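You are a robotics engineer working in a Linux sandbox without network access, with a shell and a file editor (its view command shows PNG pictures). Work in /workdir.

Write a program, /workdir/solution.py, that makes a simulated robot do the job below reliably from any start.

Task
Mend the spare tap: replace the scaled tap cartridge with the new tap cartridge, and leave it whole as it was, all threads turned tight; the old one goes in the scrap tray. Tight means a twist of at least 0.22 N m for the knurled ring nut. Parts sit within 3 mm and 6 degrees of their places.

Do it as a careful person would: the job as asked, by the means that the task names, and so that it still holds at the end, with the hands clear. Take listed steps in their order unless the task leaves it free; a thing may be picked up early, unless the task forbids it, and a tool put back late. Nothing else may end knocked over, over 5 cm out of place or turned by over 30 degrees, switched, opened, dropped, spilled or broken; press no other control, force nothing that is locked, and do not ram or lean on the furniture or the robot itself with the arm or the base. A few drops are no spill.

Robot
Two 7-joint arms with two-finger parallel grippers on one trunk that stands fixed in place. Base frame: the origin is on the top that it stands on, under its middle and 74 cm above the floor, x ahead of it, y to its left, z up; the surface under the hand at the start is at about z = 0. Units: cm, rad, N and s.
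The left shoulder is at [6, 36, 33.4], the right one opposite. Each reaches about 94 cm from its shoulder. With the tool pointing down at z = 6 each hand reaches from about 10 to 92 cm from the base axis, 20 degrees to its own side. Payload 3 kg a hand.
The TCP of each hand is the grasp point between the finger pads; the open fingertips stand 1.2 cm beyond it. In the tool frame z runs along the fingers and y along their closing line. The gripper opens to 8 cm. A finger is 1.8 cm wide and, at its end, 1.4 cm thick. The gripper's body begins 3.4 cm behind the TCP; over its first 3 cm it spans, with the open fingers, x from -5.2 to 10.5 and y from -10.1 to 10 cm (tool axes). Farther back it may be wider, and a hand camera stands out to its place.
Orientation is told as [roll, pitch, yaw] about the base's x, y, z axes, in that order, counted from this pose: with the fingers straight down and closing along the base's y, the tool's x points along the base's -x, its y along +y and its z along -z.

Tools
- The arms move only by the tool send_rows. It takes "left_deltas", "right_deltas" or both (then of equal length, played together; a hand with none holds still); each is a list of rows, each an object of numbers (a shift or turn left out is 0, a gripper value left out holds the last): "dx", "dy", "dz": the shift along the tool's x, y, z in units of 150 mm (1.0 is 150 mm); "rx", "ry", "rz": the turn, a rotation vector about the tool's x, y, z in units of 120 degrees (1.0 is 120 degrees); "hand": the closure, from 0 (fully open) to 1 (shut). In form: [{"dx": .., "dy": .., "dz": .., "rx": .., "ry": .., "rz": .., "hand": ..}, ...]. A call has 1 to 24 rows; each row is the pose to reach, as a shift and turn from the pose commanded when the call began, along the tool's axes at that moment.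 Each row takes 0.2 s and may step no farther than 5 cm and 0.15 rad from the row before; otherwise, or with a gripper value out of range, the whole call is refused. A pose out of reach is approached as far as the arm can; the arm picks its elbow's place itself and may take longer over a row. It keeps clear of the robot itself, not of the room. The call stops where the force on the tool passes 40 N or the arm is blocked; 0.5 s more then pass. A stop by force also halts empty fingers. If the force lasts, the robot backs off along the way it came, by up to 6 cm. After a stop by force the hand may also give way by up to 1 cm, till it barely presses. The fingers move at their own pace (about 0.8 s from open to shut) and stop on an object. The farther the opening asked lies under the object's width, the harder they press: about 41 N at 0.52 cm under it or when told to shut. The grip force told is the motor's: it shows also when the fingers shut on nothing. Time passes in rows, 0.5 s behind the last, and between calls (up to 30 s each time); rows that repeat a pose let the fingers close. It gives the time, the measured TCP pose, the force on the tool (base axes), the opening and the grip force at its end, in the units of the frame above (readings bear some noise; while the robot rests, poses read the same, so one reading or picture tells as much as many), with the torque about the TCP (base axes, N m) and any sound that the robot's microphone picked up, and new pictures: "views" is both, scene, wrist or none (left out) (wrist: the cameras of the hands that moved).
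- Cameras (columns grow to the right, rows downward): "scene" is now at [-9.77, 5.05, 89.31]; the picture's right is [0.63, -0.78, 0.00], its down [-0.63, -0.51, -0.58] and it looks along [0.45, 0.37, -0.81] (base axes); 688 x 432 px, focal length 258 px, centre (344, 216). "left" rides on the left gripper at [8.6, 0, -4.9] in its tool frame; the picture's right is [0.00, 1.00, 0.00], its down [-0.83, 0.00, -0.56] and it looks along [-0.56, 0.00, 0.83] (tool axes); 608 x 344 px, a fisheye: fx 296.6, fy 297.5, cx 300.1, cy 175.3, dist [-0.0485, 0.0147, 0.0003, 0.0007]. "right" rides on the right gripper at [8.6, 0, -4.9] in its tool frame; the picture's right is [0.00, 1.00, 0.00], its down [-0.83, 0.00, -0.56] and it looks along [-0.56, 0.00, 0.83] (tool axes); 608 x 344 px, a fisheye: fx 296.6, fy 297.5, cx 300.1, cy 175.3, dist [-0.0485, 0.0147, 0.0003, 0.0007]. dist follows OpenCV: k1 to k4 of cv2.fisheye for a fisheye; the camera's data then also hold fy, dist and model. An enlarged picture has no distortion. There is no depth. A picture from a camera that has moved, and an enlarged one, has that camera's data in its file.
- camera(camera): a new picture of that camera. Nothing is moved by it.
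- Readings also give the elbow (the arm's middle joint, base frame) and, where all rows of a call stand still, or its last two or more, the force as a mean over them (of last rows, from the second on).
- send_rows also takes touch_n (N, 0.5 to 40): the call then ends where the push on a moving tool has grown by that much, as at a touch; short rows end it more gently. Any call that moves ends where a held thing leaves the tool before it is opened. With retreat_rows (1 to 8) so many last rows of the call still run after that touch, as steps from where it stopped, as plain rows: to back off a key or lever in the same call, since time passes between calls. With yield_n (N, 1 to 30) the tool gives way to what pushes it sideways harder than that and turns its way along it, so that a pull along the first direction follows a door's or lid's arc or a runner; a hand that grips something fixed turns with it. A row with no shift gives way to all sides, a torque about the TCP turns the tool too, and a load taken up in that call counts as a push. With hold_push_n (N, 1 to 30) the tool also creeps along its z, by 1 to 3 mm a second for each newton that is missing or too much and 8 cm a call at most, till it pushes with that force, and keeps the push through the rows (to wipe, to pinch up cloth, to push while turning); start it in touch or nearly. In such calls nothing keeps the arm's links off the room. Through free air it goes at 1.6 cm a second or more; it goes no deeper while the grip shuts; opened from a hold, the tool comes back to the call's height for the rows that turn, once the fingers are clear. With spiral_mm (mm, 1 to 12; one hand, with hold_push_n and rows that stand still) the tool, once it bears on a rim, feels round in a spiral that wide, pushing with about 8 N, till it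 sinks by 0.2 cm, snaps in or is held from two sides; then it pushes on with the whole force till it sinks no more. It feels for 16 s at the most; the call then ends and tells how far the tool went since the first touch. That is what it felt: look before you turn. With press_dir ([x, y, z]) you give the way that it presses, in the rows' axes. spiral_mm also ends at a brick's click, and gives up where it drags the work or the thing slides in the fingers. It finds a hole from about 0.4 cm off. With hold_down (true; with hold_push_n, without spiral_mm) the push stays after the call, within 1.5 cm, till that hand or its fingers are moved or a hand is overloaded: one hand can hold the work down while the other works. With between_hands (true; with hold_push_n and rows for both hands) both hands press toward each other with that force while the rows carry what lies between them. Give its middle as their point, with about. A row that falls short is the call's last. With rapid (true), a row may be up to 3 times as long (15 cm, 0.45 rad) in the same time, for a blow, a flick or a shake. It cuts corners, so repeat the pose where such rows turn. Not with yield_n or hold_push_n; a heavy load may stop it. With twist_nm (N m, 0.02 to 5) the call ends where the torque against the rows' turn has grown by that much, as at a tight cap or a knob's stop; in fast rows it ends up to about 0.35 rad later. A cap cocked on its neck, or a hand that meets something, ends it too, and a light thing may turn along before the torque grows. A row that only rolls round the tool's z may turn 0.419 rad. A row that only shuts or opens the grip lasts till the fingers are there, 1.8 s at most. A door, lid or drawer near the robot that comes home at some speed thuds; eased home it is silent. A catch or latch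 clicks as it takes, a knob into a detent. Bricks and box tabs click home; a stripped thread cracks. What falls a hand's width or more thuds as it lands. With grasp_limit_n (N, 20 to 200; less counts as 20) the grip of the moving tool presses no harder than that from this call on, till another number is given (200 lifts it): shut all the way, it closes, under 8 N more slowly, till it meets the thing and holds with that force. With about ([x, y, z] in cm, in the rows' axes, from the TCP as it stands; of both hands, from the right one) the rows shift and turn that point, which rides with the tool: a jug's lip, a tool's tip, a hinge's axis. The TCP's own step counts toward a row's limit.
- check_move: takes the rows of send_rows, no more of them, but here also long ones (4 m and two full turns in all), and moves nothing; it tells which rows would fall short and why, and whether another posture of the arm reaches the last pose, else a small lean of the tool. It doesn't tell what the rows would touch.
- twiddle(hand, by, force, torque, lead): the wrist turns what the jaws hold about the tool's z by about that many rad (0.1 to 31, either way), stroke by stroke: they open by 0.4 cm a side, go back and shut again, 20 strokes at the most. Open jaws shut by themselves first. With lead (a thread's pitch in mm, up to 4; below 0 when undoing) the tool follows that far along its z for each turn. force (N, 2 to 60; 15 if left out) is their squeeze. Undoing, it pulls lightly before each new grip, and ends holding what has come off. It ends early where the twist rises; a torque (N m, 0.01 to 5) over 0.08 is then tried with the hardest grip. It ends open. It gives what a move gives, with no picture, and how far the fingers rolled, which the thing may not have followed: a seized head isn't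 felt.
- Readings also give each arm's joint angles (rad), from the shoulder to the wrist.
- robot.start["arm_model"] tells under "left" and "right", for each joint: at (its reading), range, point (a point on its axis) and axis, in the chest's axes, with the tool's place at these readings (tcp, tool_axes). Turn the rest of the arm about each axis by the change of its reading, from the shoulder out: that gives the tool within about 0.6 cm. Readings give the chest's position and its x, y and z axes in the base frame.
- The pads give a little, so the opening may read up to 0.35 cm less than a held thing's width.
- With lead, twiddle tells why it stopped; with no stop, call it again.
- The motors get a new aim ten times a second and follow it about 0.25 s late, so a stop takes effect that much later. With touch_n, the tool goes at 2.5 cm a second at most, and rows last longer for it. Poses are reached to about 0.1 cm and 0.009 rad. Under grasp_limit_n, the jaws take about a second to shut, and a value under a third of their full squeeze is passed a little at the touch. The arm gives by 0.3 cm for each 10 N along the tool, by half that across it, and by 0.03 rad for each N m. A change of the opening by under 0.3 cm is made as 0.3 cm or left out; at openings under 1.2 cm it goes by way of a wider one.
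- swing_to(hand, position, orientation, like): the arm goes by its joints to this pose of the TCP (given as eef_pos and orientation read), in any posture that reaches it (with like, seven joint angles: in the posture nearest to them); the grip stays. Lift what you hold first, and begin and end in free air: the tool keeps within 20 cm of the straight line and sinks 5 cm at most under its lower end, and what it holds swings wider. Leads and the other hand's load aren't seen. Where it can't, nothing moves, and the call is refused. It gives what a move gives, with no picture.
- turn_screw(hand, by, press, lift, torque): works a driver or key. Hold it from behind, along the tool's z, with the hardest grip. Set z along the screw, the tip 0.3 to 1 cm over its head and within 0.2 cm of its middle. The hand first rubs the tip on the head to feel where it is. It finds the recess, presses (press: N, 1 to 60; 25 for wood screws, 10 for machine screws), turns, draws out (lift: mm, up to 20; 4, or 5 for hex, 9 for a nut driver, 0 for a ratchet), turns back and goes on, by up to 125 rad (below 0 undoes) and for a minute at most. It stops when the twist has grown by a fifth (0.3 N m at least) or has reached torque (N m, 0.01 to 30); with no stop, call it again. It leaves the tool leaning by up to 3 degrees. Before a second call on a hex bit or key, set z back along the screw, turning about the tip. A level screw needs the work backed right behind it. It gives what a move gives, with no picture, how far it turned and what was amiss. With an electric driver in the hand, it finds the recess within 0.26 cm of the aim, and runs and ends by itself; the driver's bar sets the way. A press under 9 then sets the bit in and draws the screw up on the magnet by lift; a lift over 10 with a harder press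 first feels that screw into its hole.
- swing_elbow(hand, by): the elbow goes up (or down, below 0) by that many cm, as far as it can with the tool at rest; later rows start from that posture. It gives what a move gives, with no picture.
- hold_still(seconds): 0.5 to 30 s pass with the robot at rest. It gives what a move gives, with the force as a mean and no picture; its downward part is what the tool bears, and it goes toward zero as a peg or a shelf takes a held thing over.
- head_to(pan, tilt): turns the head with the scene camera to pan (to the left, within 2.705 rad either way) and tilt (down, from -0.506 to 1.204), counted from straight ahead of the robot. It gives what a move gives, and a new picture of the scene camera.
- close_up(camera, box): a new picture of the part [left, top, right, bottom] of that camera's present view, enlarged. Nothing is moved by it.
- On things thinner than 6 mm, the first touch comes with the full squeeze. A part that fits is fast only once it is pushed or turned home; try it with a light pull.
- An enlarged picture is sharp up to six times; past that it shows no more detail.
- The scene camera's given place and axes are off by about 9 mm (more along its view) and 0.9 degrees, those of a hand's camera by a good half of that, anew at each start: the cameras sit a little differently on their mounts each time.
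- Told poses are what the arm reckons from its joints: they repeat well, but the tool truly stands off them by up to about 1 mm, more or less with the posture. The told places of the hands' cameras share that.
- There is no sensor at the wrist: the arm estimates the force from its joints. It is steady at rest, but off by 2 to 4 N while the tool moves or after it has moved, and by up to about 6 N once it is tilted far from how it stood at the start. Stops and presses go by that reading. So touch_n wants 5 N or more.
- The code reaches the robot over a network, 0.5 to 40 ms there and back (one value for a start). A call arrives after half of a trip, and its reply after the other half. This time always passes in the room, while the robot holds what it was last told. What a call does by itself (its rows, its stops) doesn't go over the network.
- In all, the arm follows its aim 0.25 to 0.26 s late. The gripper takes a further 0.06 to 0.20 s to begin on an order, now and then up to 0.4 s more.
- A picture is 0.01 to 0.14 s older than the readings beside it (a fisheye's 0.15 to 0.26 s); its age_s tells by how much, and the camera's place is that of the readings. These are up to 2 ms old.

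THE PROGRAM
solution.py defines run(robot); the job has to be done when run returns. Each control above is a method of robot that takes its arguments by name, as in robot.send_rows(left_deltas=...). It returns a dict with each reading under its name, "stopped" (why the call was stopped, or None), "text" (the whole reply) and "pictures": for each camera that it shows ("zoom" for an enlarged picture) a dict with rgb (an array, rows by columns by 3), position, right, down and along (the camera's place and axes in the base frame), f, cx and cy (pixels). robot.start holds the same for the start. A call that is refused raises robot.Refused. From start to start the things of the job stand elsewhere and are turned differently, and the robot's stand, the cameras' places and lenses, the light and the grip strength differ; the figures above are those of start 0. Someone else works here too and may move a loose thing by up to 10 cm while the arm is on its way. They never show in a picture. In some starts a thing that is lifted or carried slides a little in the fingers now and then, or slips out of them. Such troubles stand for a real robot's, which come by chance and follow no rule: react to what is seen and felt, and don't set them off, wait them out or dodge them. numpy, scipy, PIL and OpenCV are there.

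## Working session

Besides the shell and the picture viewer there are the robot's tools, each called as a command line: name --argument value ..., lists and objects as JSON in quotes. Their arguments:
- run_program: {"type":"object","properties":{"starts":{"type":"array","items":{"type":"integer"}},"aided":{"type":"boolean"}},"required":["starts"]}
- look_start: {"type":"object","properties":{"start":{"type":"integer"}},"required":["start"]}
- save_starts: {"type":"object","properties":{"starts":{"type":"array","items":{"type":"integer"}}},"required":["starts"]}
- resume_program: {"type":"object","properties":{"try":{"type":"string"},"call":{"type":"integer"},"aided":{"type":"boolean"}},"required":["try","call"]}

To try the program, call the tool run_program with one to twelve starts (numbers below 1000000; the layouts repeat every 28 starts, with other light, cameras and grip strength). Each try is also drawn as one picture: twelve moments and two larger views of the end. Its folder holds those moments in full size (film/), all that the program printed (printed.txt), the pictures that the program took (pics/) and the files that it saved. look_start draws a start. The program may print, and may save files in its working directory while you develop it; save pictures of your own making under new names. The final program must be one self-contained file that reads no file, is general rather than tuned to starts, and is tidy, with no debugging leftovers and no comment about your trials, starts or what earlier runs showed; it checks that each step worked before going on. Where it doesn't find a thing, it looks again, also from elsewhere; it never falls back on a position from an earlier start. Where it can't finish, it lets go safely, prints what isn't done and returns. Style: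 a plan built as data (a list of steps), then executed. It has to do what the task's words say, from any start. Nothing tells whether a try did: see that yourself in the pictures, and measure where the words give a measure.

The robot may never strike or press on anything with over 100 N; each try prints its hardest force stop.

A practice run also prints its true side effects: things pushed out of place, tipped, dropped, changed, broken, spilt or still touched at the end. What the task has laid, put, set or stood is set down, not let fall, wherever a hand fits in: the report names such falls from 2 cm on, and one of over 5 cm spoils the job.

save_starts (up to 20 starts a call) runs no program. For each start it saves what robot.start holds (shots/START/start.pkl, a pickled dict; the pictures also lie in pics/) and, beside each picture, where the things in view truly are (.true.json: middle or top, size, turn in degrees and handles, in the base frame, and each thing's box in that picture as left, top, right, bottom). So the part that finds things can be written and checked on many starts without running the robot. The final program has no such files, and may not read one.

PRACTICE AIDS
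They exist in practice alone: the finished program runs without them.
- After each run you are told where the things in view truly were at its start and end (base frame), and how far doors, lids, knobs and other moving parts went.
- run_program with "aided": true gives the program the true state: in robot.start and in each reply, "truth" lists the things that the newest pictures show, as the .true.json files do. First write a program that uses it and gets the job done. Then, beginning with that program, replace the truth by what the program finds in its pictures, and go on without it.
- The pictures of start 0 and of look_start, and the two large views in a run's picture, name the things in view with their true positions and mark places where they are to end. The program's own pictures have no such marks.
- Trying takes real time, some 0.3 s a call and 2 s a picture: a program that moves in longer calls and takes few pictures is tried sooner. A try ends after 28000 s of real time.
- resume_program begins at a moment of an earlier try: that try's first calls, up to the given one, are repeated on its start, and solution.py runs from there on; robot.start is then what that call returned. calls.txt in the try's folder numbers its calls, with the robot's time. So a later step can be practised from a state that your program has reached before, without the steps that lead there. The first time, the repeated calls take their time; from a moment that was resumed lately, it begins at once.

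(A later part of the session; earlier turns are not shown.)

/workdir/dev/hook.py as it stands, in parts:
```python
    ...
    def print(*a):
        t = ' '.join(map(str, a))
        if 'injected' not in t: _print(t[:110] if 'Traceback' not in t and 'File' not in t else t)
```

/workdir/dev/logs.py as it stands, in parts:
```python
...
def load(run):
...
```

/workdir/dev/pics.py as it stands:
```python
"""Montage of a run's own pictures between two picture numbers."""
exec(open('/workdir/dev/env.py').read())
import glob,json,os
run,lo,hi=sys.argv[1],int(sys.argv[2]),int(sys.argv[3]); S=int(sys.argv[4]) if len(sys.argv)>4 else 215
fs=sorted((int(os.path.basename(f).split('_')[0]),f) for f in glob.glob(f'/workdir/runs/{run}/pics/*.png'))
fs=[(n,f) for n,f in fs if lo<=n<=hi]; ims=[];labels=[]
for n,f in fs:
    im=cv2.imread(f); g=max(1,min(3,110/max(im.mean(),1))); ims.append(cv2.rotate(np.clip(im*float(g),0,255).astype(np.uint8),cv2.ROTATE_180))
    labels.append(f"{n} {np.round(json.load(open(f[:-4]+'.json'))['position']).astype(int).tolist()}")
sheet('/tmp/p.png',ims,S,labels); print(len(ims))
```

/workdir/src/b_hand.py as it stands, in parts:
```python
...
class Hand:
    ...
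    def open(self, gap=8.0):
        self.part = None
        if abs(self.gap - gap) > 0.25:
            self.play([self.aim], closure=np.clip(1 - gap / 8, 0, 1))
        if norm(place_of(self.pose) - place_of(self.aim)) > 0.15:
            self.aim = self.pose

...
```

run_program --starts '[139,140,141,142,143,144,145,146,159,160,161,162]' --aided false

```text
start 139: the program ran to its end; ended at 1851 s after 1297 calls; force stops 1, the hardest at 57 N; side effects: caddy stand tipped; caddy pump tipped; caddy stand was pushed out of place; caddy pump was pushed out of place; pressed on wallx- with the arm or base; picture: runs/044_start139/film.png
truly, at the start (base frame, cm): new tap cartridge middle [22.6, 35.4, 4.2], turned 108.0 degrees; tap handle middle [30.5, 28.9, 15.0], turned -90.0 degrees; dome cover middle [30.5, 25.5, 12.3], turned -90.0 degrees; scrap tray top [12.5, 14.2, 0.4], turned 4.0 degrees; filter housing middle [34.1, 69.0, 6.9], turned -90.0 degrees; filter housing middle [25.3, 69.0, 6.9], turned -90.0 degrees; pump unit middle [47.5, -9.5, 7.6], turned -90.0 degrees; filter housing middle [16.5, 69.0, 6.9], turned -90.0 degrees; leaflet middle [52.0, 33.0, 13.3], turned -79.0 degrees; turned pump stand middle [47.5, -9.5, 5.0], turned -90.0 degrees; soap flask middle [38.5, -11.5, 5.6], turned -90.0 degrees
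truly, at the end (base frame, cm): new tap cartridge middle [22.6, 35.4, 4.2], turned 108.0 degrees; tap handle middle [29.0, 10.4, 1.7], turned 30.0 degrees; dome cover middle [24.5, 13.4, 1.1], turned 179.0 degrees; scaled tap cartridge middle [30.3, 25.5, 10.8], turned -90.0 degrees; scrap tray top [12.5, 14.2, 0.4], turned 4.0 degrees; rail bow middle [49.1, -30.8, 7.5], turned -97.0 degrees; soap flask middle [38.5, -11.5, 5.6], turned -90.0 degrees; turned pump stand middle [53.2, -2.9, 2.5], turned -18.0 degrees; leaflet middle [63.1, -29.7, 13.3], turned -90.0 degrees; filter housing middle [34.1, 69.0, 6.9], turned -90.0 degrees; filter housing middle [25.3, 69.0, 6.9], turned -90.0 degrees; pump unit middle [54.8, 2.1, 1.5], turned -19.0 degrees; filter housing middle [16.5, 69.0, 6.9], turned -90.0 degrees
unscrew the ring nut: the ring nut left the fingers
unscrew the ring nut: the right hand was held up: stopped in row 15 (right hand): the arm was blocked (forearm on something outside); the commanded pose is now the measured one
unscrew the ring nut: the right hand was held up: stopped in row 10 (right hand): the arm was blocked (forearm on something outside); the commanded pose is now the measured one
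unscrew the ring nut: the right hand was held up: stopped in row 2 (right hand): the arm was blocked (forearm on something outside); the commanded pose is now the measured one
unscrew the ring nut: the right hand was held up: stopped in row 2 (right hand): the arm was blocked; the commanded pose is now the measured one
unscrew the ring nut: the right hand was held up: stopped in row 2 (right hand): the arm was blocked (forearm on something outside); the commanded pose is now the measured one
unscrew the ring nut: the right hand was held up: stopped in row 2 (right hand): the arm was blocked (forearm on something outside); the commanded pose is now the measured one
unscrew the ring nut: the right hand was held up: stopped in row 17 (right hand): the arm was blocked (forearm on something outside); the commanded pose is now the measured one
unscrew the ring nut: the right hand was held up: stopped in row 9 (right hand): the force on the tool passed its limit at 57 N (the readings are from after the stop); the commanded pose is now the measured one
unscrew the ring nut: the right hand finds no way
unscrew the ring nut: the right hand finds no way
unscrew the ring nut: the right hand was held up: stopped in row 6 (right hand): the arm was blocked (forearm on something outside); the commanded pose is now the measured one
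unscrew the ring nut: the right hand finds no way
unscrew the ring nut: the right hand was held up: stopped in row 14 (right hand): the arm was blocked (forearm on something outside); the commanded pose is now the measured one
Stopped: it went wrong too often. Not done: unscrew the ring nut; put the scaled cartridge in the scrap tray; put the new cartridge in; screw the ring nut on tight; press the dome cover on; put the handle on; take the hands away

start 140: the program ran to its end; ended at 912 s after 581 calls; force stops 0; side effects: none; picture: runs/044_start140/film.png
truly, at the start (base frame, cm): new tap cartridge middle [24.6, 32.5, 4.2], turned -102.0 degrees; tap handle middle [35.5, 28.9, 15.0], turned -90.0 degrees; dome cover middle [35.5, 25.5, 12.3], turned -90.0 degrees; scrap tray top [22.8, 11.2, 0.4], turned 11.0 degrees; leaflet middle [57.6, 20.7, 13.3], turned -103.0 degrees; pump unit middle [52.5, -9.5, 7.6], turned -90.0 degrees; filter housing middle [39.1, 69.0, 6.9], turned -90.0 degrees; filter housing middle [30.3, 69.0, 6.9], turned -90.0 degrees; turned pump stand middle [52.5, -9.5, 5.0], turned -90.0 degrees; soap flask middle [43.5, -11.5, 5.6], turned -90.0 degrees; filter housing middle [21.5, 69.0, 6.9], turned -90.0 degrees; brush pot middle [28.5, -3.0, 2.4], turned -90.0 degrees; scrap tray middle [22.8, 11.2, 1.1], turned 11.0 degrees; pump collar middle [35.0, -13.0, 1.0], turned -90.0 degrees
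truly, at the end (base frame, cm): new tap cartridge middle [35.4, 25.5, 10.8], turned -91.0 degrees; tap handle middle [35.6, 28.9, 15.0], turned -91.0 degrees; dome cover middle [35.5, 25.5, 12.3], turned 65.0 degrees; scaled tap cartridge middle [22.9, 11.2, 4.6], turned -90.0 degrees; scrap tray top [22.8, 11.2, 0.4], turned 11.0 degrees; pump unit middle [52.5, -9.5, 7.6], turned -90.0 degrees; rail bow middle [52.4, -31.0, 7.5], turned -90.0 degrees; soap flask middle [43.5, -11.5, 5.6], turned -90.0 degrees; turned pump stand middle [52.5, -9.5, 5.0], turned -90.0 degrees; filter housing middle [30.3, 69.0, 6.9], turned -90.0 degrees; filter housing middle [21.5, 69.0, 6.9], turned -90.0 degrees; filter housing middle [39.1, 69.0, 6.9], turned -90.0 degrees; leaflet middle [67.9, -29.5, 13.3], turned -90.0 degrees; pump collar middle [35.0, -13.0, 1.0], turned -90.0 degrees
take the handle off: the handle left the fingers
take the handle off: no hand can get at the handle
take the handle off: the left hand was held up: stopped in row 4 (left hand): the force on the tool changed by as much as was asked; the commanded pose now lies on the row's line, as far along as the tool got
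The tap is mended.

start 141: the program ran to its end; ended at 594 s after 423 calls; force stops 0; side effects: none; picture: runs/044_start141/film.png
truly, at the start (base frame, cm): new tap cartridge middle [24.5, 35.3, 4.2], turned -129.0 degrees; tap handle middle [35.5, 28.9, 15.0], turned -90.0 degrees; dome cover middle [35.5, 25.5, 12.3], turned -90.0 degrees; scrap tray top [23.6, 15.0, 0.4], turned -15.0 degrees; filter housing middle [39.1, 69.0, 6.9], turned -90.0 degrees; filter housing middle [30.3, 69.0, 6.9], turned -90.0 degrees; pump unit middle [52.5, -9.5, 7.6], turned -90.0 degrees; filter housing middle [21.5, 69.0, 6.9], turned -90.0 degrees; leaflet middle [53.8, 30.1, 13.3], turned -103.0 degrees; turned pump stand middle [52.5, -9.5, 5.0], turned -90.0 degrees; soap flask middle [43.5, -11.5, 5.6], turned -90.0 degrees; brush pot middle [28.5, -3.0, 2.4], turned -90.0 degrees
truly, at the end (base frame, cm): new tap cartridge middle [35.3, 25.5, 10.8], turned -90.0 degrees; tap handle middle [35.5, 28.9, 15.0], turned -90.0 degrees; dome cover middle [35.5, 25.5, 12.3], turned -174.0 degrees; scaled tap cartridge middle [23.2, 14.7, 4.6], turned -90.0 degrees; scrap tray top [23.6, 15.0, 0.4], turned -15.0 degrees; pump unit middle [52.5, -9.5, 7.6], turned -90.0 degrees; rail bow middle [52.4, -31.0, 7.5], turned -90.0 degrees; soap flask middle [43.5, -11.5, 5.6], turned -90.0 degrees; turned pump stand middle [52.5, -9.5, 5.0], turned -90.0 degrees; filter housing middle [30.3, 69.0, 6.9], turned -90.0 degrees; filter housing middle [21.5, 69.0, 6.9], turned -90.0 degrees; leaflet middle [67.9, -29.5, 13.3], turned -90.0 degrees; filter housing middle [39.1, 69.0, 6.9], turned -90.0 degrees; pump collar middle [35.0, -13.0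, 1.0], turned -90.0 degrees
put the handle on: the handle has been moved
The tap is mended.

start 142: the program ran to its end; ended at 535 s after 431 calls; force stops 0; side effects: none; picture: runs/044_start142/film.png
truly, at the start (base frame, cm): new tap cartridge middle [24.4, 41.7, 4.2], turned -99.0 degrees; tap handle middle [35.5, 28.9, 15.0], turned -90.0 degrees; dome cover middle [35.5, 25.5, 12.3], turned -90.0 degrees; scrap tray top [20.5, 28.4, 0.4], turned -90.0 degrees; filter housing middle [39.1, 69.0, 6.9], turned -90.0 degrees; filter housing middle [30.3, 69.0, 6.9], turned -90.0 degrees; pump unit middle [52.5, -9.5, 7.6], turned -90.0 degrees; leaflet middle [54.8, 26.4, 13.3], turned -82.0 degrees; filter housing middle [21.5, 69.0, 6.9], turned -90.0 degrees; turned pump stand middle [52.5, -9.5, 5.0], turned -90.0 degrees; soap flask middle [43.5, -11.5, 5.6], turned -90.0 degrees
truly, at the end (base frame, cm): new tap cartridge middle [35.4, 25.5, 10.8], turned -90.0 degrees; tap handle middle [35.5, 28.8, 15.0], turned -89.0 degrees; dome cover middle [35.5, 25.5, 12.3], turned 145.0 degrees; scaled tap cartridge middle [20.6, 28.4, 4.6], turned 30.0 degrees; scrap tray top [20.5, 28.4, 0.4], turned -90.0 degrees; pump unit middle [52.5, -9.5, 7.6], turned -90.0 degrees; rail bow middle [52.4, -31.0, 7.5], turned -90.0 degrees; soap flask middle [43.5, -11.5, 5.6], turned -90.0 degrees; turned pump stand middle [52.5, -9.5, 5.0], turned -90.0 degrees; filter housing middle [30.3, 69.0, 6.9], turned -90.0 degrees; filter housing middle [21.5, 69.0, 6.9], turned -90.0 degrees; filter housing middle [39.1, 69.0, 6.9], turned -90.0 degrees; leaflet middle [67.9, -29.5, 13.3], turned -90.0 degrees; pump collar middle [35.0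, -13.0, 1.0], turned -90.0 degrees
put the new cartridge in: the right hand finds no way
The tap is mended.

start 143: the program ran to its end; ended at 450 s after 328 calls; force stops 0; side effects: none; picture: runs/044_start143/film.png
truly, at the start (base frame, cm): new tap cartridge middle [41.3, 35.1, 4.2], turned 161.0 degrees; tap handle middle [35.5, 28.9, 15.0], turned -90.0 degrees; dome cover middle [35.5, 25.5, 12.3], turned -90.0 degrees; scrap tray top [18.7, 13.1, 0.4], turned 30.0 degrees; pump unit middle [52.5, -9.5, 7.6], turned -90.0 degrees; turned pump stand middle [52.5, -9.5, 5.0], turned -90.0 degrees; leaflet middle [60.4, 34.9, 13.3], turned -89.0 degrees; filter housing middle [39.1, 69.0, 6.9], turned -90.0 degrees; soap flask middle [43.5, -11.5, 5.6], turned -90.0 degrees; filter housing middle [30.3, 69.0, 6.9], turned -90.0 degrees; filter housing middle [21.5, 69.0, 6.9], turned -90.0 degrees
truly, at the end (base frame, cm): new tap cartridge middle [35.3, 25.6, 10.8], turned -90.0 degrees; tap handle middle [35.5, 28.9, 15.0], turned -90.0 degrees; dome cover middle [35.5, 25.5, 12.3], turned -167.0 degrees; scaled tap cartridge middle [18.7, 12.9, 4.6], turned -90.0 degrees; scrap tray top [18.7, 13.1, 0.4], turned 30.0 degrees; pump unit middle [52.5, -9.5, 7.6], turned -90.0 degrees; rail bow middle [52.4, -31.0, 7.5], turned -90.0 degrees; soap flask middle [43.5, -11.5, 5.6], turned -90.0 degrees; turned pump stand middle [52.5, -9.5, 5.0], turned -90.0 degrees; filter housing middle [30.3, 69.0, 6.9], turned -90.0 degrees; filter housing middle [21.5, 69.0, 6.9], turned -90.0 degrees; filter housing middle [39.1, 69.0, 6.9], turned -90.0 degrees; leaflet middle [67.9, -29.5, 13.3], turned -90.0 degrees; pump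 collar middle [35.0, -13.0, 1.0], turned -90.0 degrees
The tap is mended.

start 144: the program ran to its end; ended at 480 s after 361 calls; force stops 0; side effects: none; picture: runs/044_start144/film.png
truly, at the start (base frame, cm): new tap cartridge middle [22.2, 26.4, 4.2], turned 131.0 degrees; tap handle middle [35.5, 28.9, 15.0], turned -90.0 degrees; dome cover middle [35.5, 25.5, 12.3], turned -90.0 degrees; scrap tray top [32.0, 11.0, 0.4], turned 2.0 degrees; pump unit middle [52.5, -9.5, 7.6], turned -90.0 degrees; filter housing middle [39.1, 69.0, 6.9], turned -90.0 degrees; turned pump stand middle [52.5, -9.5, 5.0], turned -90.0 degrees; soap flask middle [43.5, -11.5, 5.6], turned -90.0 degrees; leaflet middle [56.0, 26.9, 13.3], turned -82.0 degrees; filter housing middle [30.3, 69.0, 6.9], turned -90.0 degrees; brush pot middle [28.5, -3.0, 2.4], turned -90.0 degrees; scrap tray middle [32.0, 11.0, 1.1], turned 2.0 degrees; pump collar middle [35.0, -13.0, 1.0], turned -90.0 degrees; filter housing middle [21.5, 69.0, 6.9], turned -90.0 degrees; rail bow middle [52.4, -31.0, 7.5], turned -90.0 degrees; pump head middle [27.0, -13.8, 1.1], turned -90.0 degrees
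truly, at the end (base frame, cm): new tap cartridge middle [35.3, 25.5, 10.8], turned -90.0 degrees; tap handle middle [35.5, 28.8, 15.0], turned -90.0 degrees; dome cover middle [35.5, 25.5, 12.3], turned -177.0 degrees; scaled tap cartridge middle [31.8, 10.8, 4.6], turned -90.0 degrees; scrap tray top [32.0, 11.0, 0.4], turned 2.0 degrees; pump unit middle [52.5, -9.5, 7.6], turned -90.0 degrees; rail bow middle [52.4, -31.0, 7.5], turned -90.0 degrees; soap flask middle [43.5, -11.5, 5.6], turned -90.0 degrees; turned pump stand middle [52.5, -9.5, 5.0], turned -90.0 degrees; filter housing middle [30.3, 69.0, 6.9], turned -90.0 degrees; filter housing middle [21.5, 69.0, 6.9], turned -90.0 degrees; filter housing middle [39.1, 69.0, 6.9], turned -90.0 degrees; leaflet middle [67.9, -29.5, 13.3], turned -90.0 degrees; pump collar middle [35.0, -13.0, 1.0], turned -90.0 degrees
The tap is mended.

start 145: the program ran to its end; ended at 517 s after 375 calls; force stops 0; side effects: none; picture: runs/044_start145/film.png
truly, at the start (base frame, cm): new tap cartridge middle [32.5, 51.4, 4.2], turned -68.0 degrees; tap handle middle [35.5, 38.9, 15.0], turned -90.0 degrees; dome cover middle [35.5, 35.5, 12.3], turned -90.0 degrees; scrap tray top [18.7, 25.0, 0.4], turned 14.0 degrees; pump unit middle [52.5, 0.5, 7.6], turned -90.0 degrees; soap flask middle [43.5, -1.5, 5.6], turned -90.0 degrees; turned pump stand middle [52.5, 0.5, 5.0], turned -90.0 degrees; filter housing middle [39.1, 79.0, 6.9], turned -90.0 degrees; rail bow middle [52.4, -21.0, 7.5], turned -90.0 degrees; filter housing middle [30.3, 79.0, 6.9], turned -90.0 degrees
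truly, at the end (base frame, cm): new tap cartridge middle [35.3, 35.5, 10.8], turned -90.0 degrees; tap handle middle [35.4, 38.8, 15.0], turned -90.0 degrees; dome cover middle [35.5, 35.5, 12.3], turned -139.0 degrees; scaled tap cartridge middle [18.4, 25.0, 4.6], turned -61.0 degrees; scrap tray top [18.7, 25.0, 0.4], turned 14.0 degrees; rail bow middle [52.4, -21.0, 7.5], turned -90.0 degrees; pump unit middle [52.5, 0.5, 7.6], turned -90.0 degrees; soap flask middle [43.5, -1.5, 5.6], turned -90.0 degrees; leaflet middle [67.9, -19.5, 13.3], turned -90.0 degrees; turned pump stand middle [52.5, 0.5, 5.0], turned -90.0 degrees; long drilled block middle [52.5, -21.0, 1.7], turned -90.0 degrees; caddy base middle [40.6, -19.5, 2.7], turned -90.0 degrees; filter housing middle [30.3, 79.0, 6.9], turned -90.0 degrees; pump collar middle [35.0, -3.0, 1.0], turned -90.0 degrees; filter housing middle [21.5, 79.0, 6.9], turned -90.0 degrees; filter housing middle [39.1, 79.0, 6.9], turned -90.0 degrees
The tap is mended.

start 146: the program ran to its end; ended at 639 s after 440 calls; force stops 0; side effects: none; picture: runs/044_start146/film.png
truly, at the start (base frame, cm): new tap cartridge middle [30.6, 36.1, 4.2], turned -149.0 degrees; tap handle middle [35.5, 28.9, 15.0], turned -90.0 degrees; dome cover middle [35.5, 25.5, 12.3], turned -90.0 degrees; scrap tray top [19.9, 23.0, 0.4], turned -90.0 degrees; filter housing middle [39.1, 69.0, 6.9], turned -90.0 degrees; filter housing middle [30.3, 69.0, 6.9], turned -90.0 degrees; pump unit middle [52.5, -9.5, 7.6], turned -90.0 degrees; filter housing middle [21.5, 69.0, 6.9], turned -90.0 degrees; turned pump stand middle [52.5, -9.5, 5.0], turned -90.0 degrees; leaflet middle [56.6, 25.8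, 13.3], turned -96.0 degrees; soap flask middle [43.5, -11.5, 5.6], turned -90.0 degrees
truly, at the end (base frame, cm): new tap cartridge middle [35.3, 25.5, 10.8], turned -90.0 degrees; tap handle middle [35.5, 28.9, 15.0], turned -90.0 degrees; dome cover middle [35.5, 25.5, 12.3], turned -101.0 degrees; scaled tap cartridge middle [19.6, 22.8, 4.6], turned -31.0 degrees; scrap tray top [19.9, 23.1, 0.4], turned -90.0 degrees; pump unit middle [52.5, -9.5, 7.6], turned -90.0 degrees; rail bow middle [52.4, -31.0, 7.5], turned -90.0 degrees; soap flask middle [43.5, -11.5, 5.6], turned -90.0 degrees; turned pump stand middle [52.5, -9.5, 5.0], turned -90.0 degrees; filter housing middle [30.3, 69.0, 6.9], turned -90.0 degrees; filter housing middle [21.5, 69.0, 6.9], turned -90.0 degrees; filter housing middle [39.1, 69.0, 6.9], turned -90.0 degrees; leaflet middle [67.9, -29.5, 13.3], turned -90.0 degrees; pump collar middle [35.0, -13.0, 1.0], turned -90.0 degrees
put the new cartridge in: the new cartridge left the fingers
put the new cartridge in: the new cartridge left the fingers
The tap is mended.

start 159: the program ran to its end; ended at 482 s after 365 calls; force stops 0; side effects: none; picture: runs/044_start159/film.png
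truly, at the start (base frame, cm): new tap cartridge middle [22.7, 24.8, 4.2], turned 177.0 degrees; tap handle middle [35.5, 28.9, 15.0], turned -90.0 degrees; dome cover middle [35.5, 25.5, 12.3], turned -90.0 degrees; scrap tray top [28.7, 6.8, 0.4], turned 2.0 degrees; pump unit middle [52.5, -9.5, 7.6], turned -90.0 degrees; leaflet middle [56.1, 17.2, 13.3], turned -94.0 degrees; turned pump stand middle [52.5, -9.5, 5.0], turned -90.0 degrees; soap flask middle [43.5, -11.5, 5.6], turned -90.0 degrees; filter housing middle [30.3, 69.0, 6.9], turned -90.0 degrees; filter housing middle [21.5, 69.0, 6.9], turned -90.0 degrees; filter housing middle [39.1, 69.0, 6.9], turned -90.0 degrees; brush pot middle [28.5, -3.0, 2.4], turned -90.0 degrees; scrap tray middle [28.7, 6.8, 1.1], turned 2.0 degrees; pump collar middle [35.0, -13.0, 1.0], turned -90.0 degrees; rail bow middle [52.4, -31.0, 7.5], turned -90.0 degrees
truly, at the end (base frame, cm): new tap cartridge middle [35.3, 25.5, 10.8], turned -90.0 degrees; tap handle middle [35.4, 28.8, 15.0], turned -89.0 degrees; dome cover middle [35.5, 25.5, 12.3], turned 117.0 degrees; scaled tap cartridge middle [28.7, 6.7, 4.6], turned -91.0 degrees; scrap tray top [28.7, 6.8, 0.4], turned 2.0 degrees; pump unit middle [52.5, -9.5, 7.6], turned -90.0 degrees; rail bow middle [52.4, -31.0, 7.5], turned -90.0 degrees; soap flask middle [43.5, -11.5, 5.6], turned -90.0 degrees; turned pump stand middle [52.5, -9.5, 5.0], turned -90.0 degrees; filter housing middle [30.3, 69.0, 6.9], turned -90.0 degrees; filter housing middle [21.5, 69.0, 6.9], turned -90.0 degrees; leaflet middle [67.9, -29.5, 13.3], turned -90.0 degrees; filter housing middle [39.1, 69.0, 6.9], turned -90.0 degrees; pump collar middle [35.0, -13.0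, 1.0], turned -90.0 degrees; leaflet middle [56.1, 17.2, 13.3], turned -94.0 degrees
unscrew the ring nut: the ring nut left the fingers
The tap is mended.

start 160: the program ran to its end; ended at 469 s after 363 calls; force stops 0; side effects: none; picture: runs/044_start160/film.png
truly, at the start (base frame, cm): new tap cartridge middle [23.5, 38.5, 4.2], turned -17.0 degrees; tap handle middle [35.5, 28.9, 15.0], turned -90.0 degrees; dome cover middle [35.5, 25.5, 12.3], turned -90.0 degrees; scrap tray top [23.8, 15.0, 0.4], turned 14.0 degrees; pump unit middle [52.5, -9.5, 7.6], turned -90.0 degrees; turned pump stand middle [52.5, -9.5, 5.0], turned -90.0 degrees; soap flask middle [43.5, -11.5, 5.6], turned -90.0 degrees; filter housing middle [39.1, 69.0, 6.9], turned -90.0 degrees; leaflet middle [56.8, 27.9, 13.3], turned -94.0 degrees; filter housing middle [30.3, 69.0, 6.9], turned -90.0 degrees; brush pot middle [28.5, -3.0, 2.4], turned -90.0 degrees; pump collar middle [35.0, -13.0, 1.0], turned -90.0 degrees; filter housing middle [21.5, 69.0, 6.9], turned -90.0 degrees; rail bow middle [52.4, -31.0, 7.5], turned -90.0 degrees; scrap tray middle [23.8, 15.0, 1.1], turned 14.0 degrees
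truly, at the end (base frame, cm): new tap cartridge middle [35.4, 25.5, 10.8], turned -90.0 degrees; tap handle middle [35.5, 28.8, 15.0], turned -90.0 degrees; dome cover middle [35.5, 25.5, 12.3], turned -52.0 degrees; scaled tap cartridge middle [23.7, 15.0, 4.6], turned -90.0 degrees; scrap tray top [23.8, 15.0, 0.4], turned 14.0 degrees; pump unit middle [52.5, -9.5, 7.6], turned -90.0 degrees; rail bow middle [52.4, -31.0, 7.5], turned -90.0 degrees; soap flask middle [43.5, -11.5, 5.6], turned -90.0 degrees; turned pump stand middle [52.5, -9.5, 5.0], turned -90.0 degrees; filter housing middle [30.3, 69.0, 6.9], turned -90.0 degrees; filter housing middle [21.5, 69.0, 6.9], turned -90.0 degrees; filter housing middle [39.1, 69.0, 6.9], turned -90.0 degrees; leaflet middle [67.9, -29.5, 13.3], turned -90.0 degrees; pump collar middle [35.0, -13.0, 1.0], turned -90.0 degrees
The tap is mended.

start 161: the program ran to its end; ended at 550 s after 380 calls; force stops 0; side effects: none; picture: runs/044_start161/film.png
truly, at the start (base frame, cm): new tap cartridge middle [26.6, 29.0, 4.2], turned -82.0 degrees; tap handle middle [35.5, 23.9, 15.0], turned -90.0 degrees; dome cover middle [35.5, 20.5, 12.3], turned -90.0 degrees; scrap tray top [32.8, 7.1, 0.4], turned -29.0 degrees; leaflet middle [67.9, -34.5, 13.3], turned -90.0 degrees; filter housing middle [39.1, 64.0, 6.9], turned -90.0 degrees; rail bow middle [52.4, -36.0, 7.5], turned -90.0 degrees; filter housing middle [30.3, 64.0, 6.9], turned -90.0 degrees; filter housing middle [21.5, 64.0, 6.9], turned -90.0 degrees; pump unit middle [52.5, -14.5, 7.6], turned -90.0 degrees; long drilled block middle [52.5, -36.0, 1.7], turned -90.0 degrees; leaflet middle [59.9, 28.6, 13.3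], turned -110.0 degrees; turned pump stand middle [52.5, -14.5, 5.0], turned -90.0 degrees; housing seal middle [43.0, 75.7, 0.4], turned -90.0 degrees
truly, at the end (base frame, cm): new tap cartridge middle [35.3, 20.5, 10.8], turned -91.0 degrees; tap handle middle [35.5, 23.8, 15.0], turned -91.0 degrees; dome cover middle [35.5, 20.5, 12.3], turned -136.0 degrees; scaled tap cartridge middle [32.5, 6.8, 4.6], turned -60.0 degrees; scrap tray top [32.8, 7.1, 0.4], turned -29.0 degrees; pump unit middle [52.5, -14.5, 7.6], turned -90.0 degrees; turned pump stand middle [52.5, -14.5, 5.0], turned -90.0 degrees; soap flask middle [43.5, -16.5, 5.6], turned -90.0 degrees; rail bow middle [52.4, -36.0, 7.5], turned -90.0 degrees; filter housing middle [30.3, 64.0, 6.9], turned -90.0 degrees; filter housing middle [21.5, 64.0, 6.9], turned -90.0 degrees; filter housing middle [39.1, 64.0, 6.9], turned -90.0 degrees; pump collar middle [35.0, -18.0, 1.0], turned -90.0 degrees; leaflet middle [67.9, -34.5, 13.3], turned -90.0 degrees
put the new cartridge in: the new cartridge does not go into its place
The tap is mended.

start 162: the program ran to its end; ended at 558 s after 437 calls; force stops 0; side effects: none; picture: runs/044_start162/film.png
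truly, at the start (base frame, cm): new tap cartridge middle [26.0, 41.9, 4.2], turned 21.0 degrees; tap handle middle [30.5, 33.9, 15.0], turned -90.0 degrees; dome cover middle [30.5, 30.5, 12.3], turned -90.0 degrees; scrap tray top [31.8, 13.7, 0.4], turned -14.0 degrees; pump unit middle [47.5, -4.5, 7.6], turned -90.0 degrees; filter housing middle [34.1, 74.0, 6.9], turned -90.0 degrees; leaflet middle [54.8, 22.2, 13.3], turned -91.0 degrees; turned pump stand middle [47.5, -4.5, 5.0], turned -90.0 degrees; filter housing middle [25.3, 74.0, 6.9], turned -90.0 degrees; soap flask middle [38.5, -6.5, 5.6], turned -90.0 degrees
truly, at the end (base frame, cm): new tap cartridge middle [30.3, 30.5, 10.8], turned -90.0 degrees; tap handle middle [30.5, 33.8, 15.0], turned -90.0 degrees; dome cover middle [30.5, 30.5, 12.3], turned -102.0 degrees; scaled tap cartridge middle [31.7, 13.7, 4.6], turned -90.0 degrees; scrap tray top [31.8, 13.8, 0.4], turned -13.0 degrees; pump unit middle [47.5, -4.5, 7.6], turned -90.0 degrees; rail bow middle [47.4, -26.0, 7.5], turned -90.0 degrees; turned pump stand middle [47.5, -4.5, 5.0], turned -90.0 degrees; leaflet middle [62.9, -24.5, 13.3], turned -90.0 degrees; soap flask middle [38.5, -6.5, 5.6], turned -90.0 degrees; filter housing middle [34.1, 74.0, 6.9], turned -90.0 degrees; filter housing middle [25.3, 74.0, 6.9], turned -90.0 degrees; long drilled block middle [47.5, -26.0, 1.7], turned -90.0 degrees; filter housing middle [16.5, 74.0, 6.9], turned -90.0 degrees; caddy base middle [35.6, -24.5, 2.7], turned -90.0 degrees
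put the new cartridge in: the new cartridge left the fingers
The tap is mended.
```

View /workdir/runs/044_start139/film.png

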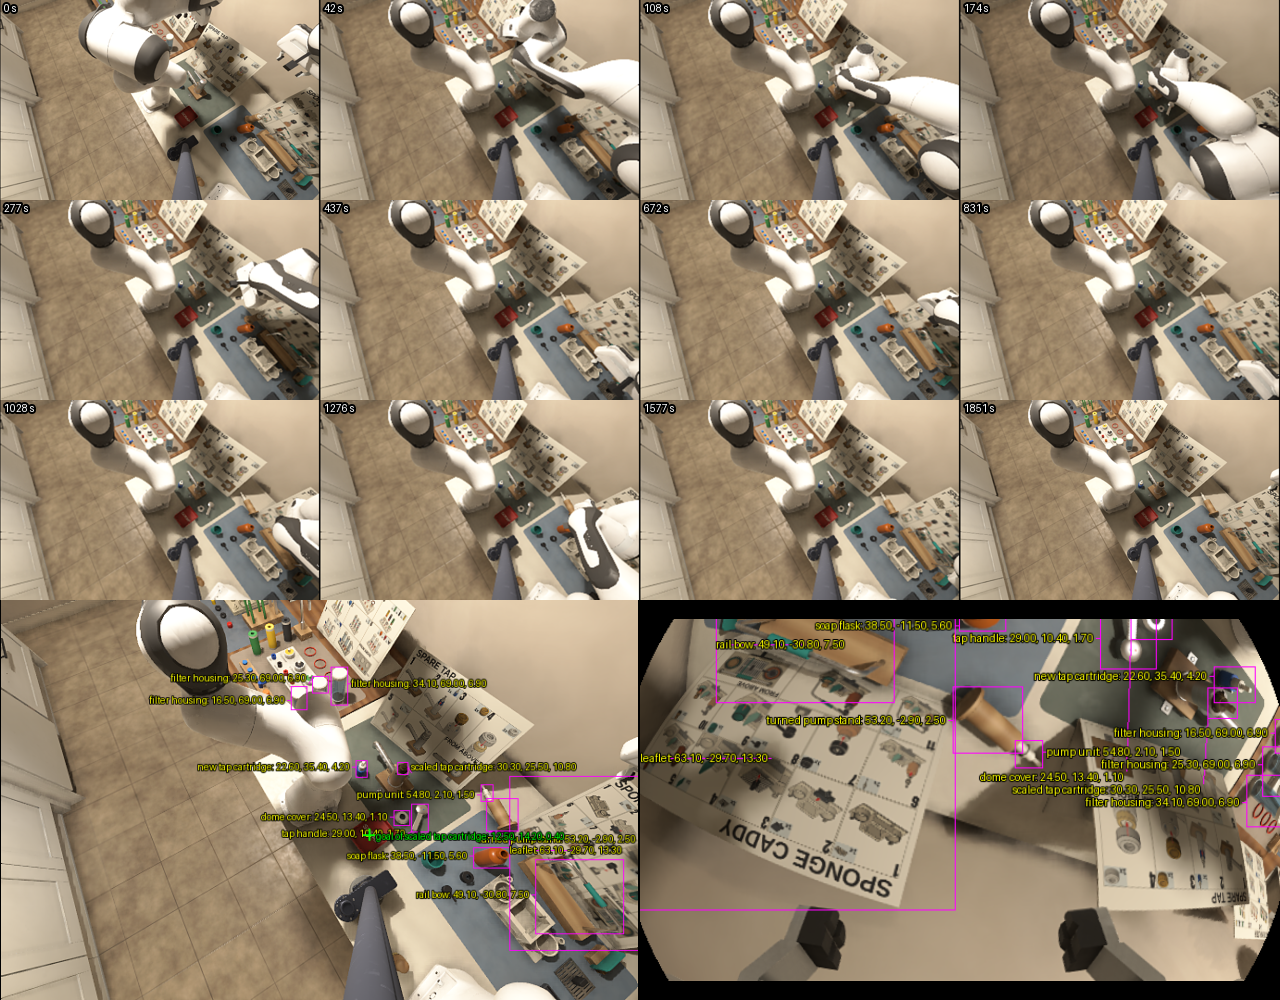

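```bash
cd /workdir && python dev/pics.py 044_start139 150 420 185; ls runs/044_start139/pics/*.json | sed 's/.*\///' | sort -n | awk -F_ '$1>150' | head -75 | while read f; do python3 -c "
import json,sys
p=json.load(open('/workdir/runs/044_start139/pics/$f'));import numpy as np
e=np.array(p['position']);a=np.array(p['along']);c=e-a*(e[2]-4)/a[2]
print('$f'.split('_')[0],np.round(e).astype(int).tolist(),np.round(c[:2]).astype(int).tolist(),end=' | ')"; done
```

```text
43
163 [22, 27, 23] [35, 25] | 176 [29, 3, 34] [37, 8] | 182 [46, -8, 30] [37, 8] | 187 [45, 12, 34] [37, 8] | 193 [40, 8, 30] [23, 8] | 198 [18, 0, 34] [23, 8] | 204 [15, 12, 34] [23, 8] | 209 [32, -3, 34] [37, -10] | 215 [29, -15, 34] [37, -10] | 221 [52, -2, 30] [37, -10] | 227 [53, -15, 18] [43, -15] | 232 [45, 12, 34] [37, 8] | 237 [41, 0, 34] [37, 8] | 243 [29, 12, 34] [37, 8] | 248 [15, 12, 34] [23, 8] | 253 [18, 0, 34] [23, 8] | 259 [40, 8, 30] [23, 8] | 264 [52, -2, 30] [37, -10] | 271 [29, -15, 34] [37, -10] | 276 [32, -3, 34] [37, -10] | 291 [51, -10, 34] [42, -10] | 296 [42, -28, 30] [42, -10] | 301 [38, -2, 34] [42, -10] | 307 [20, -15, 34] [28, -10] | 312 [43, -19, 30] [28, -10] | 317 [37, 5, 30] [28, -10] | 323 [57, -19, 30] [42, -28] | 328 [42, -37, 34] [42, -28] | 333 [33, -28, 34] [42, -28] | 339 [38, 0, 34] [42, 8] | 344 [51, 8, 34] [42, 8] | 350 [34, 12, 34] [42, 8] | 356 [19, -28, 34] [28, -28] | 368 [42, -19, 34] [42, -10] | 373 [34, -6, 34] [42, -10] | 380 [57, -2, 30] [42, -10] | 385 [43, -2, 30] [28, -10] | 391 [20, -15, 34] [28, -10] | 398 [33, -11, 21] [36, -15] | 403 [33, 5, 30] [42, -10] | 409 [57, -19, 30] [42, -10] | 414 [33, -25, 30] [42, -10] | 420 [28, -19, 34] [28, -10] | 425 [19, -10, 34] [28, -10] | 432 [46, -10, 30] [28, -10] | 437 [51, -43, 30] [42, -28] | 443 [57,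 -20, 30] [42, -28] | 449 [33, -28, 34] [42, -28] | 454 [27, -1, 30] [42, 8] | 459 [57, -1, 30] [42, 8] | 464 [51, 23, 30] [42, 8] | 470 [43, -37, 30] [28, -28] | 476 [20, -24, 34] [28, -28] | 486 [27, 31, 31] [31, 24] | 506 [34, -22, 34] [39, -14] | 511 [47, -19, 34] [39, -14] | 517 [24, -6, 30] [39, -14] | 523 [41, -7, 19] [39, -11] | 528 [34, -22, 34] [39, -14] | 534 [56, -14, 30] [39, -14] | 540 [34, -6, 34] [39, -14] | 546 [45, -17, 21] [41, -14] | 551 [47, -10, 34] [39, -14] | 557 [34, -22, 34] [39, -14] | 562 [24, -6, 30] [39, -14] | 569 [42, -14, 30] [25, -14] | 577 [29, -6, 34] [25, -14] | 587 [16, -14, 34] [25, -14] | 599 [31, -37, 34] [39, -32] | 604 [34, -24, 34] [39, -32] | 611 [48, -47, 30] [39, -32] | 617 [48, 4, 34] [39, 4] | 622 [34, -4, 34] [39, 4] | 627 [31, 8, 34] [39, 4] | 663 [34, -22, 34] [39, -14] | 
```

View /tmp/p.png

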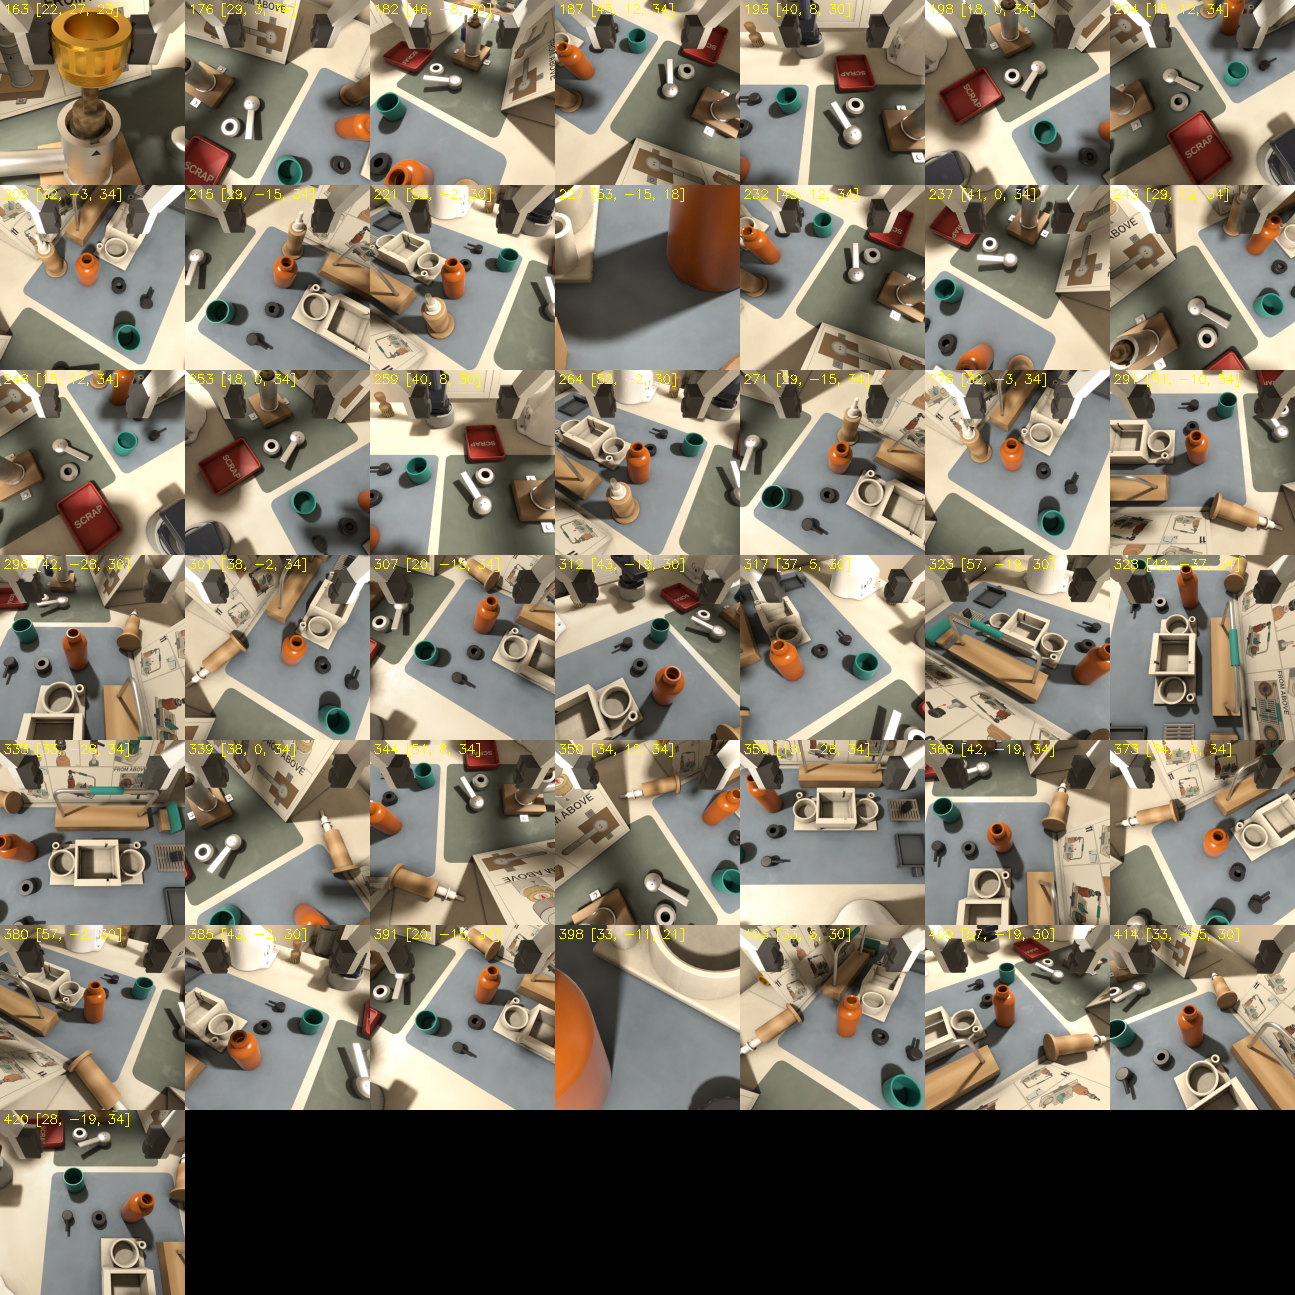

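```bash
cd /workdir; cmp solution.py /tmp/final_v13.py && echo same; wc solution.py; ls; python dev/lint.py
```

```text
same
 1952 11202 95135 solution.py
dev
pics
runs
shots
solution.py
src
start0
tune1.txt
tune2.txt
unused __post_init__
1953 lines
```

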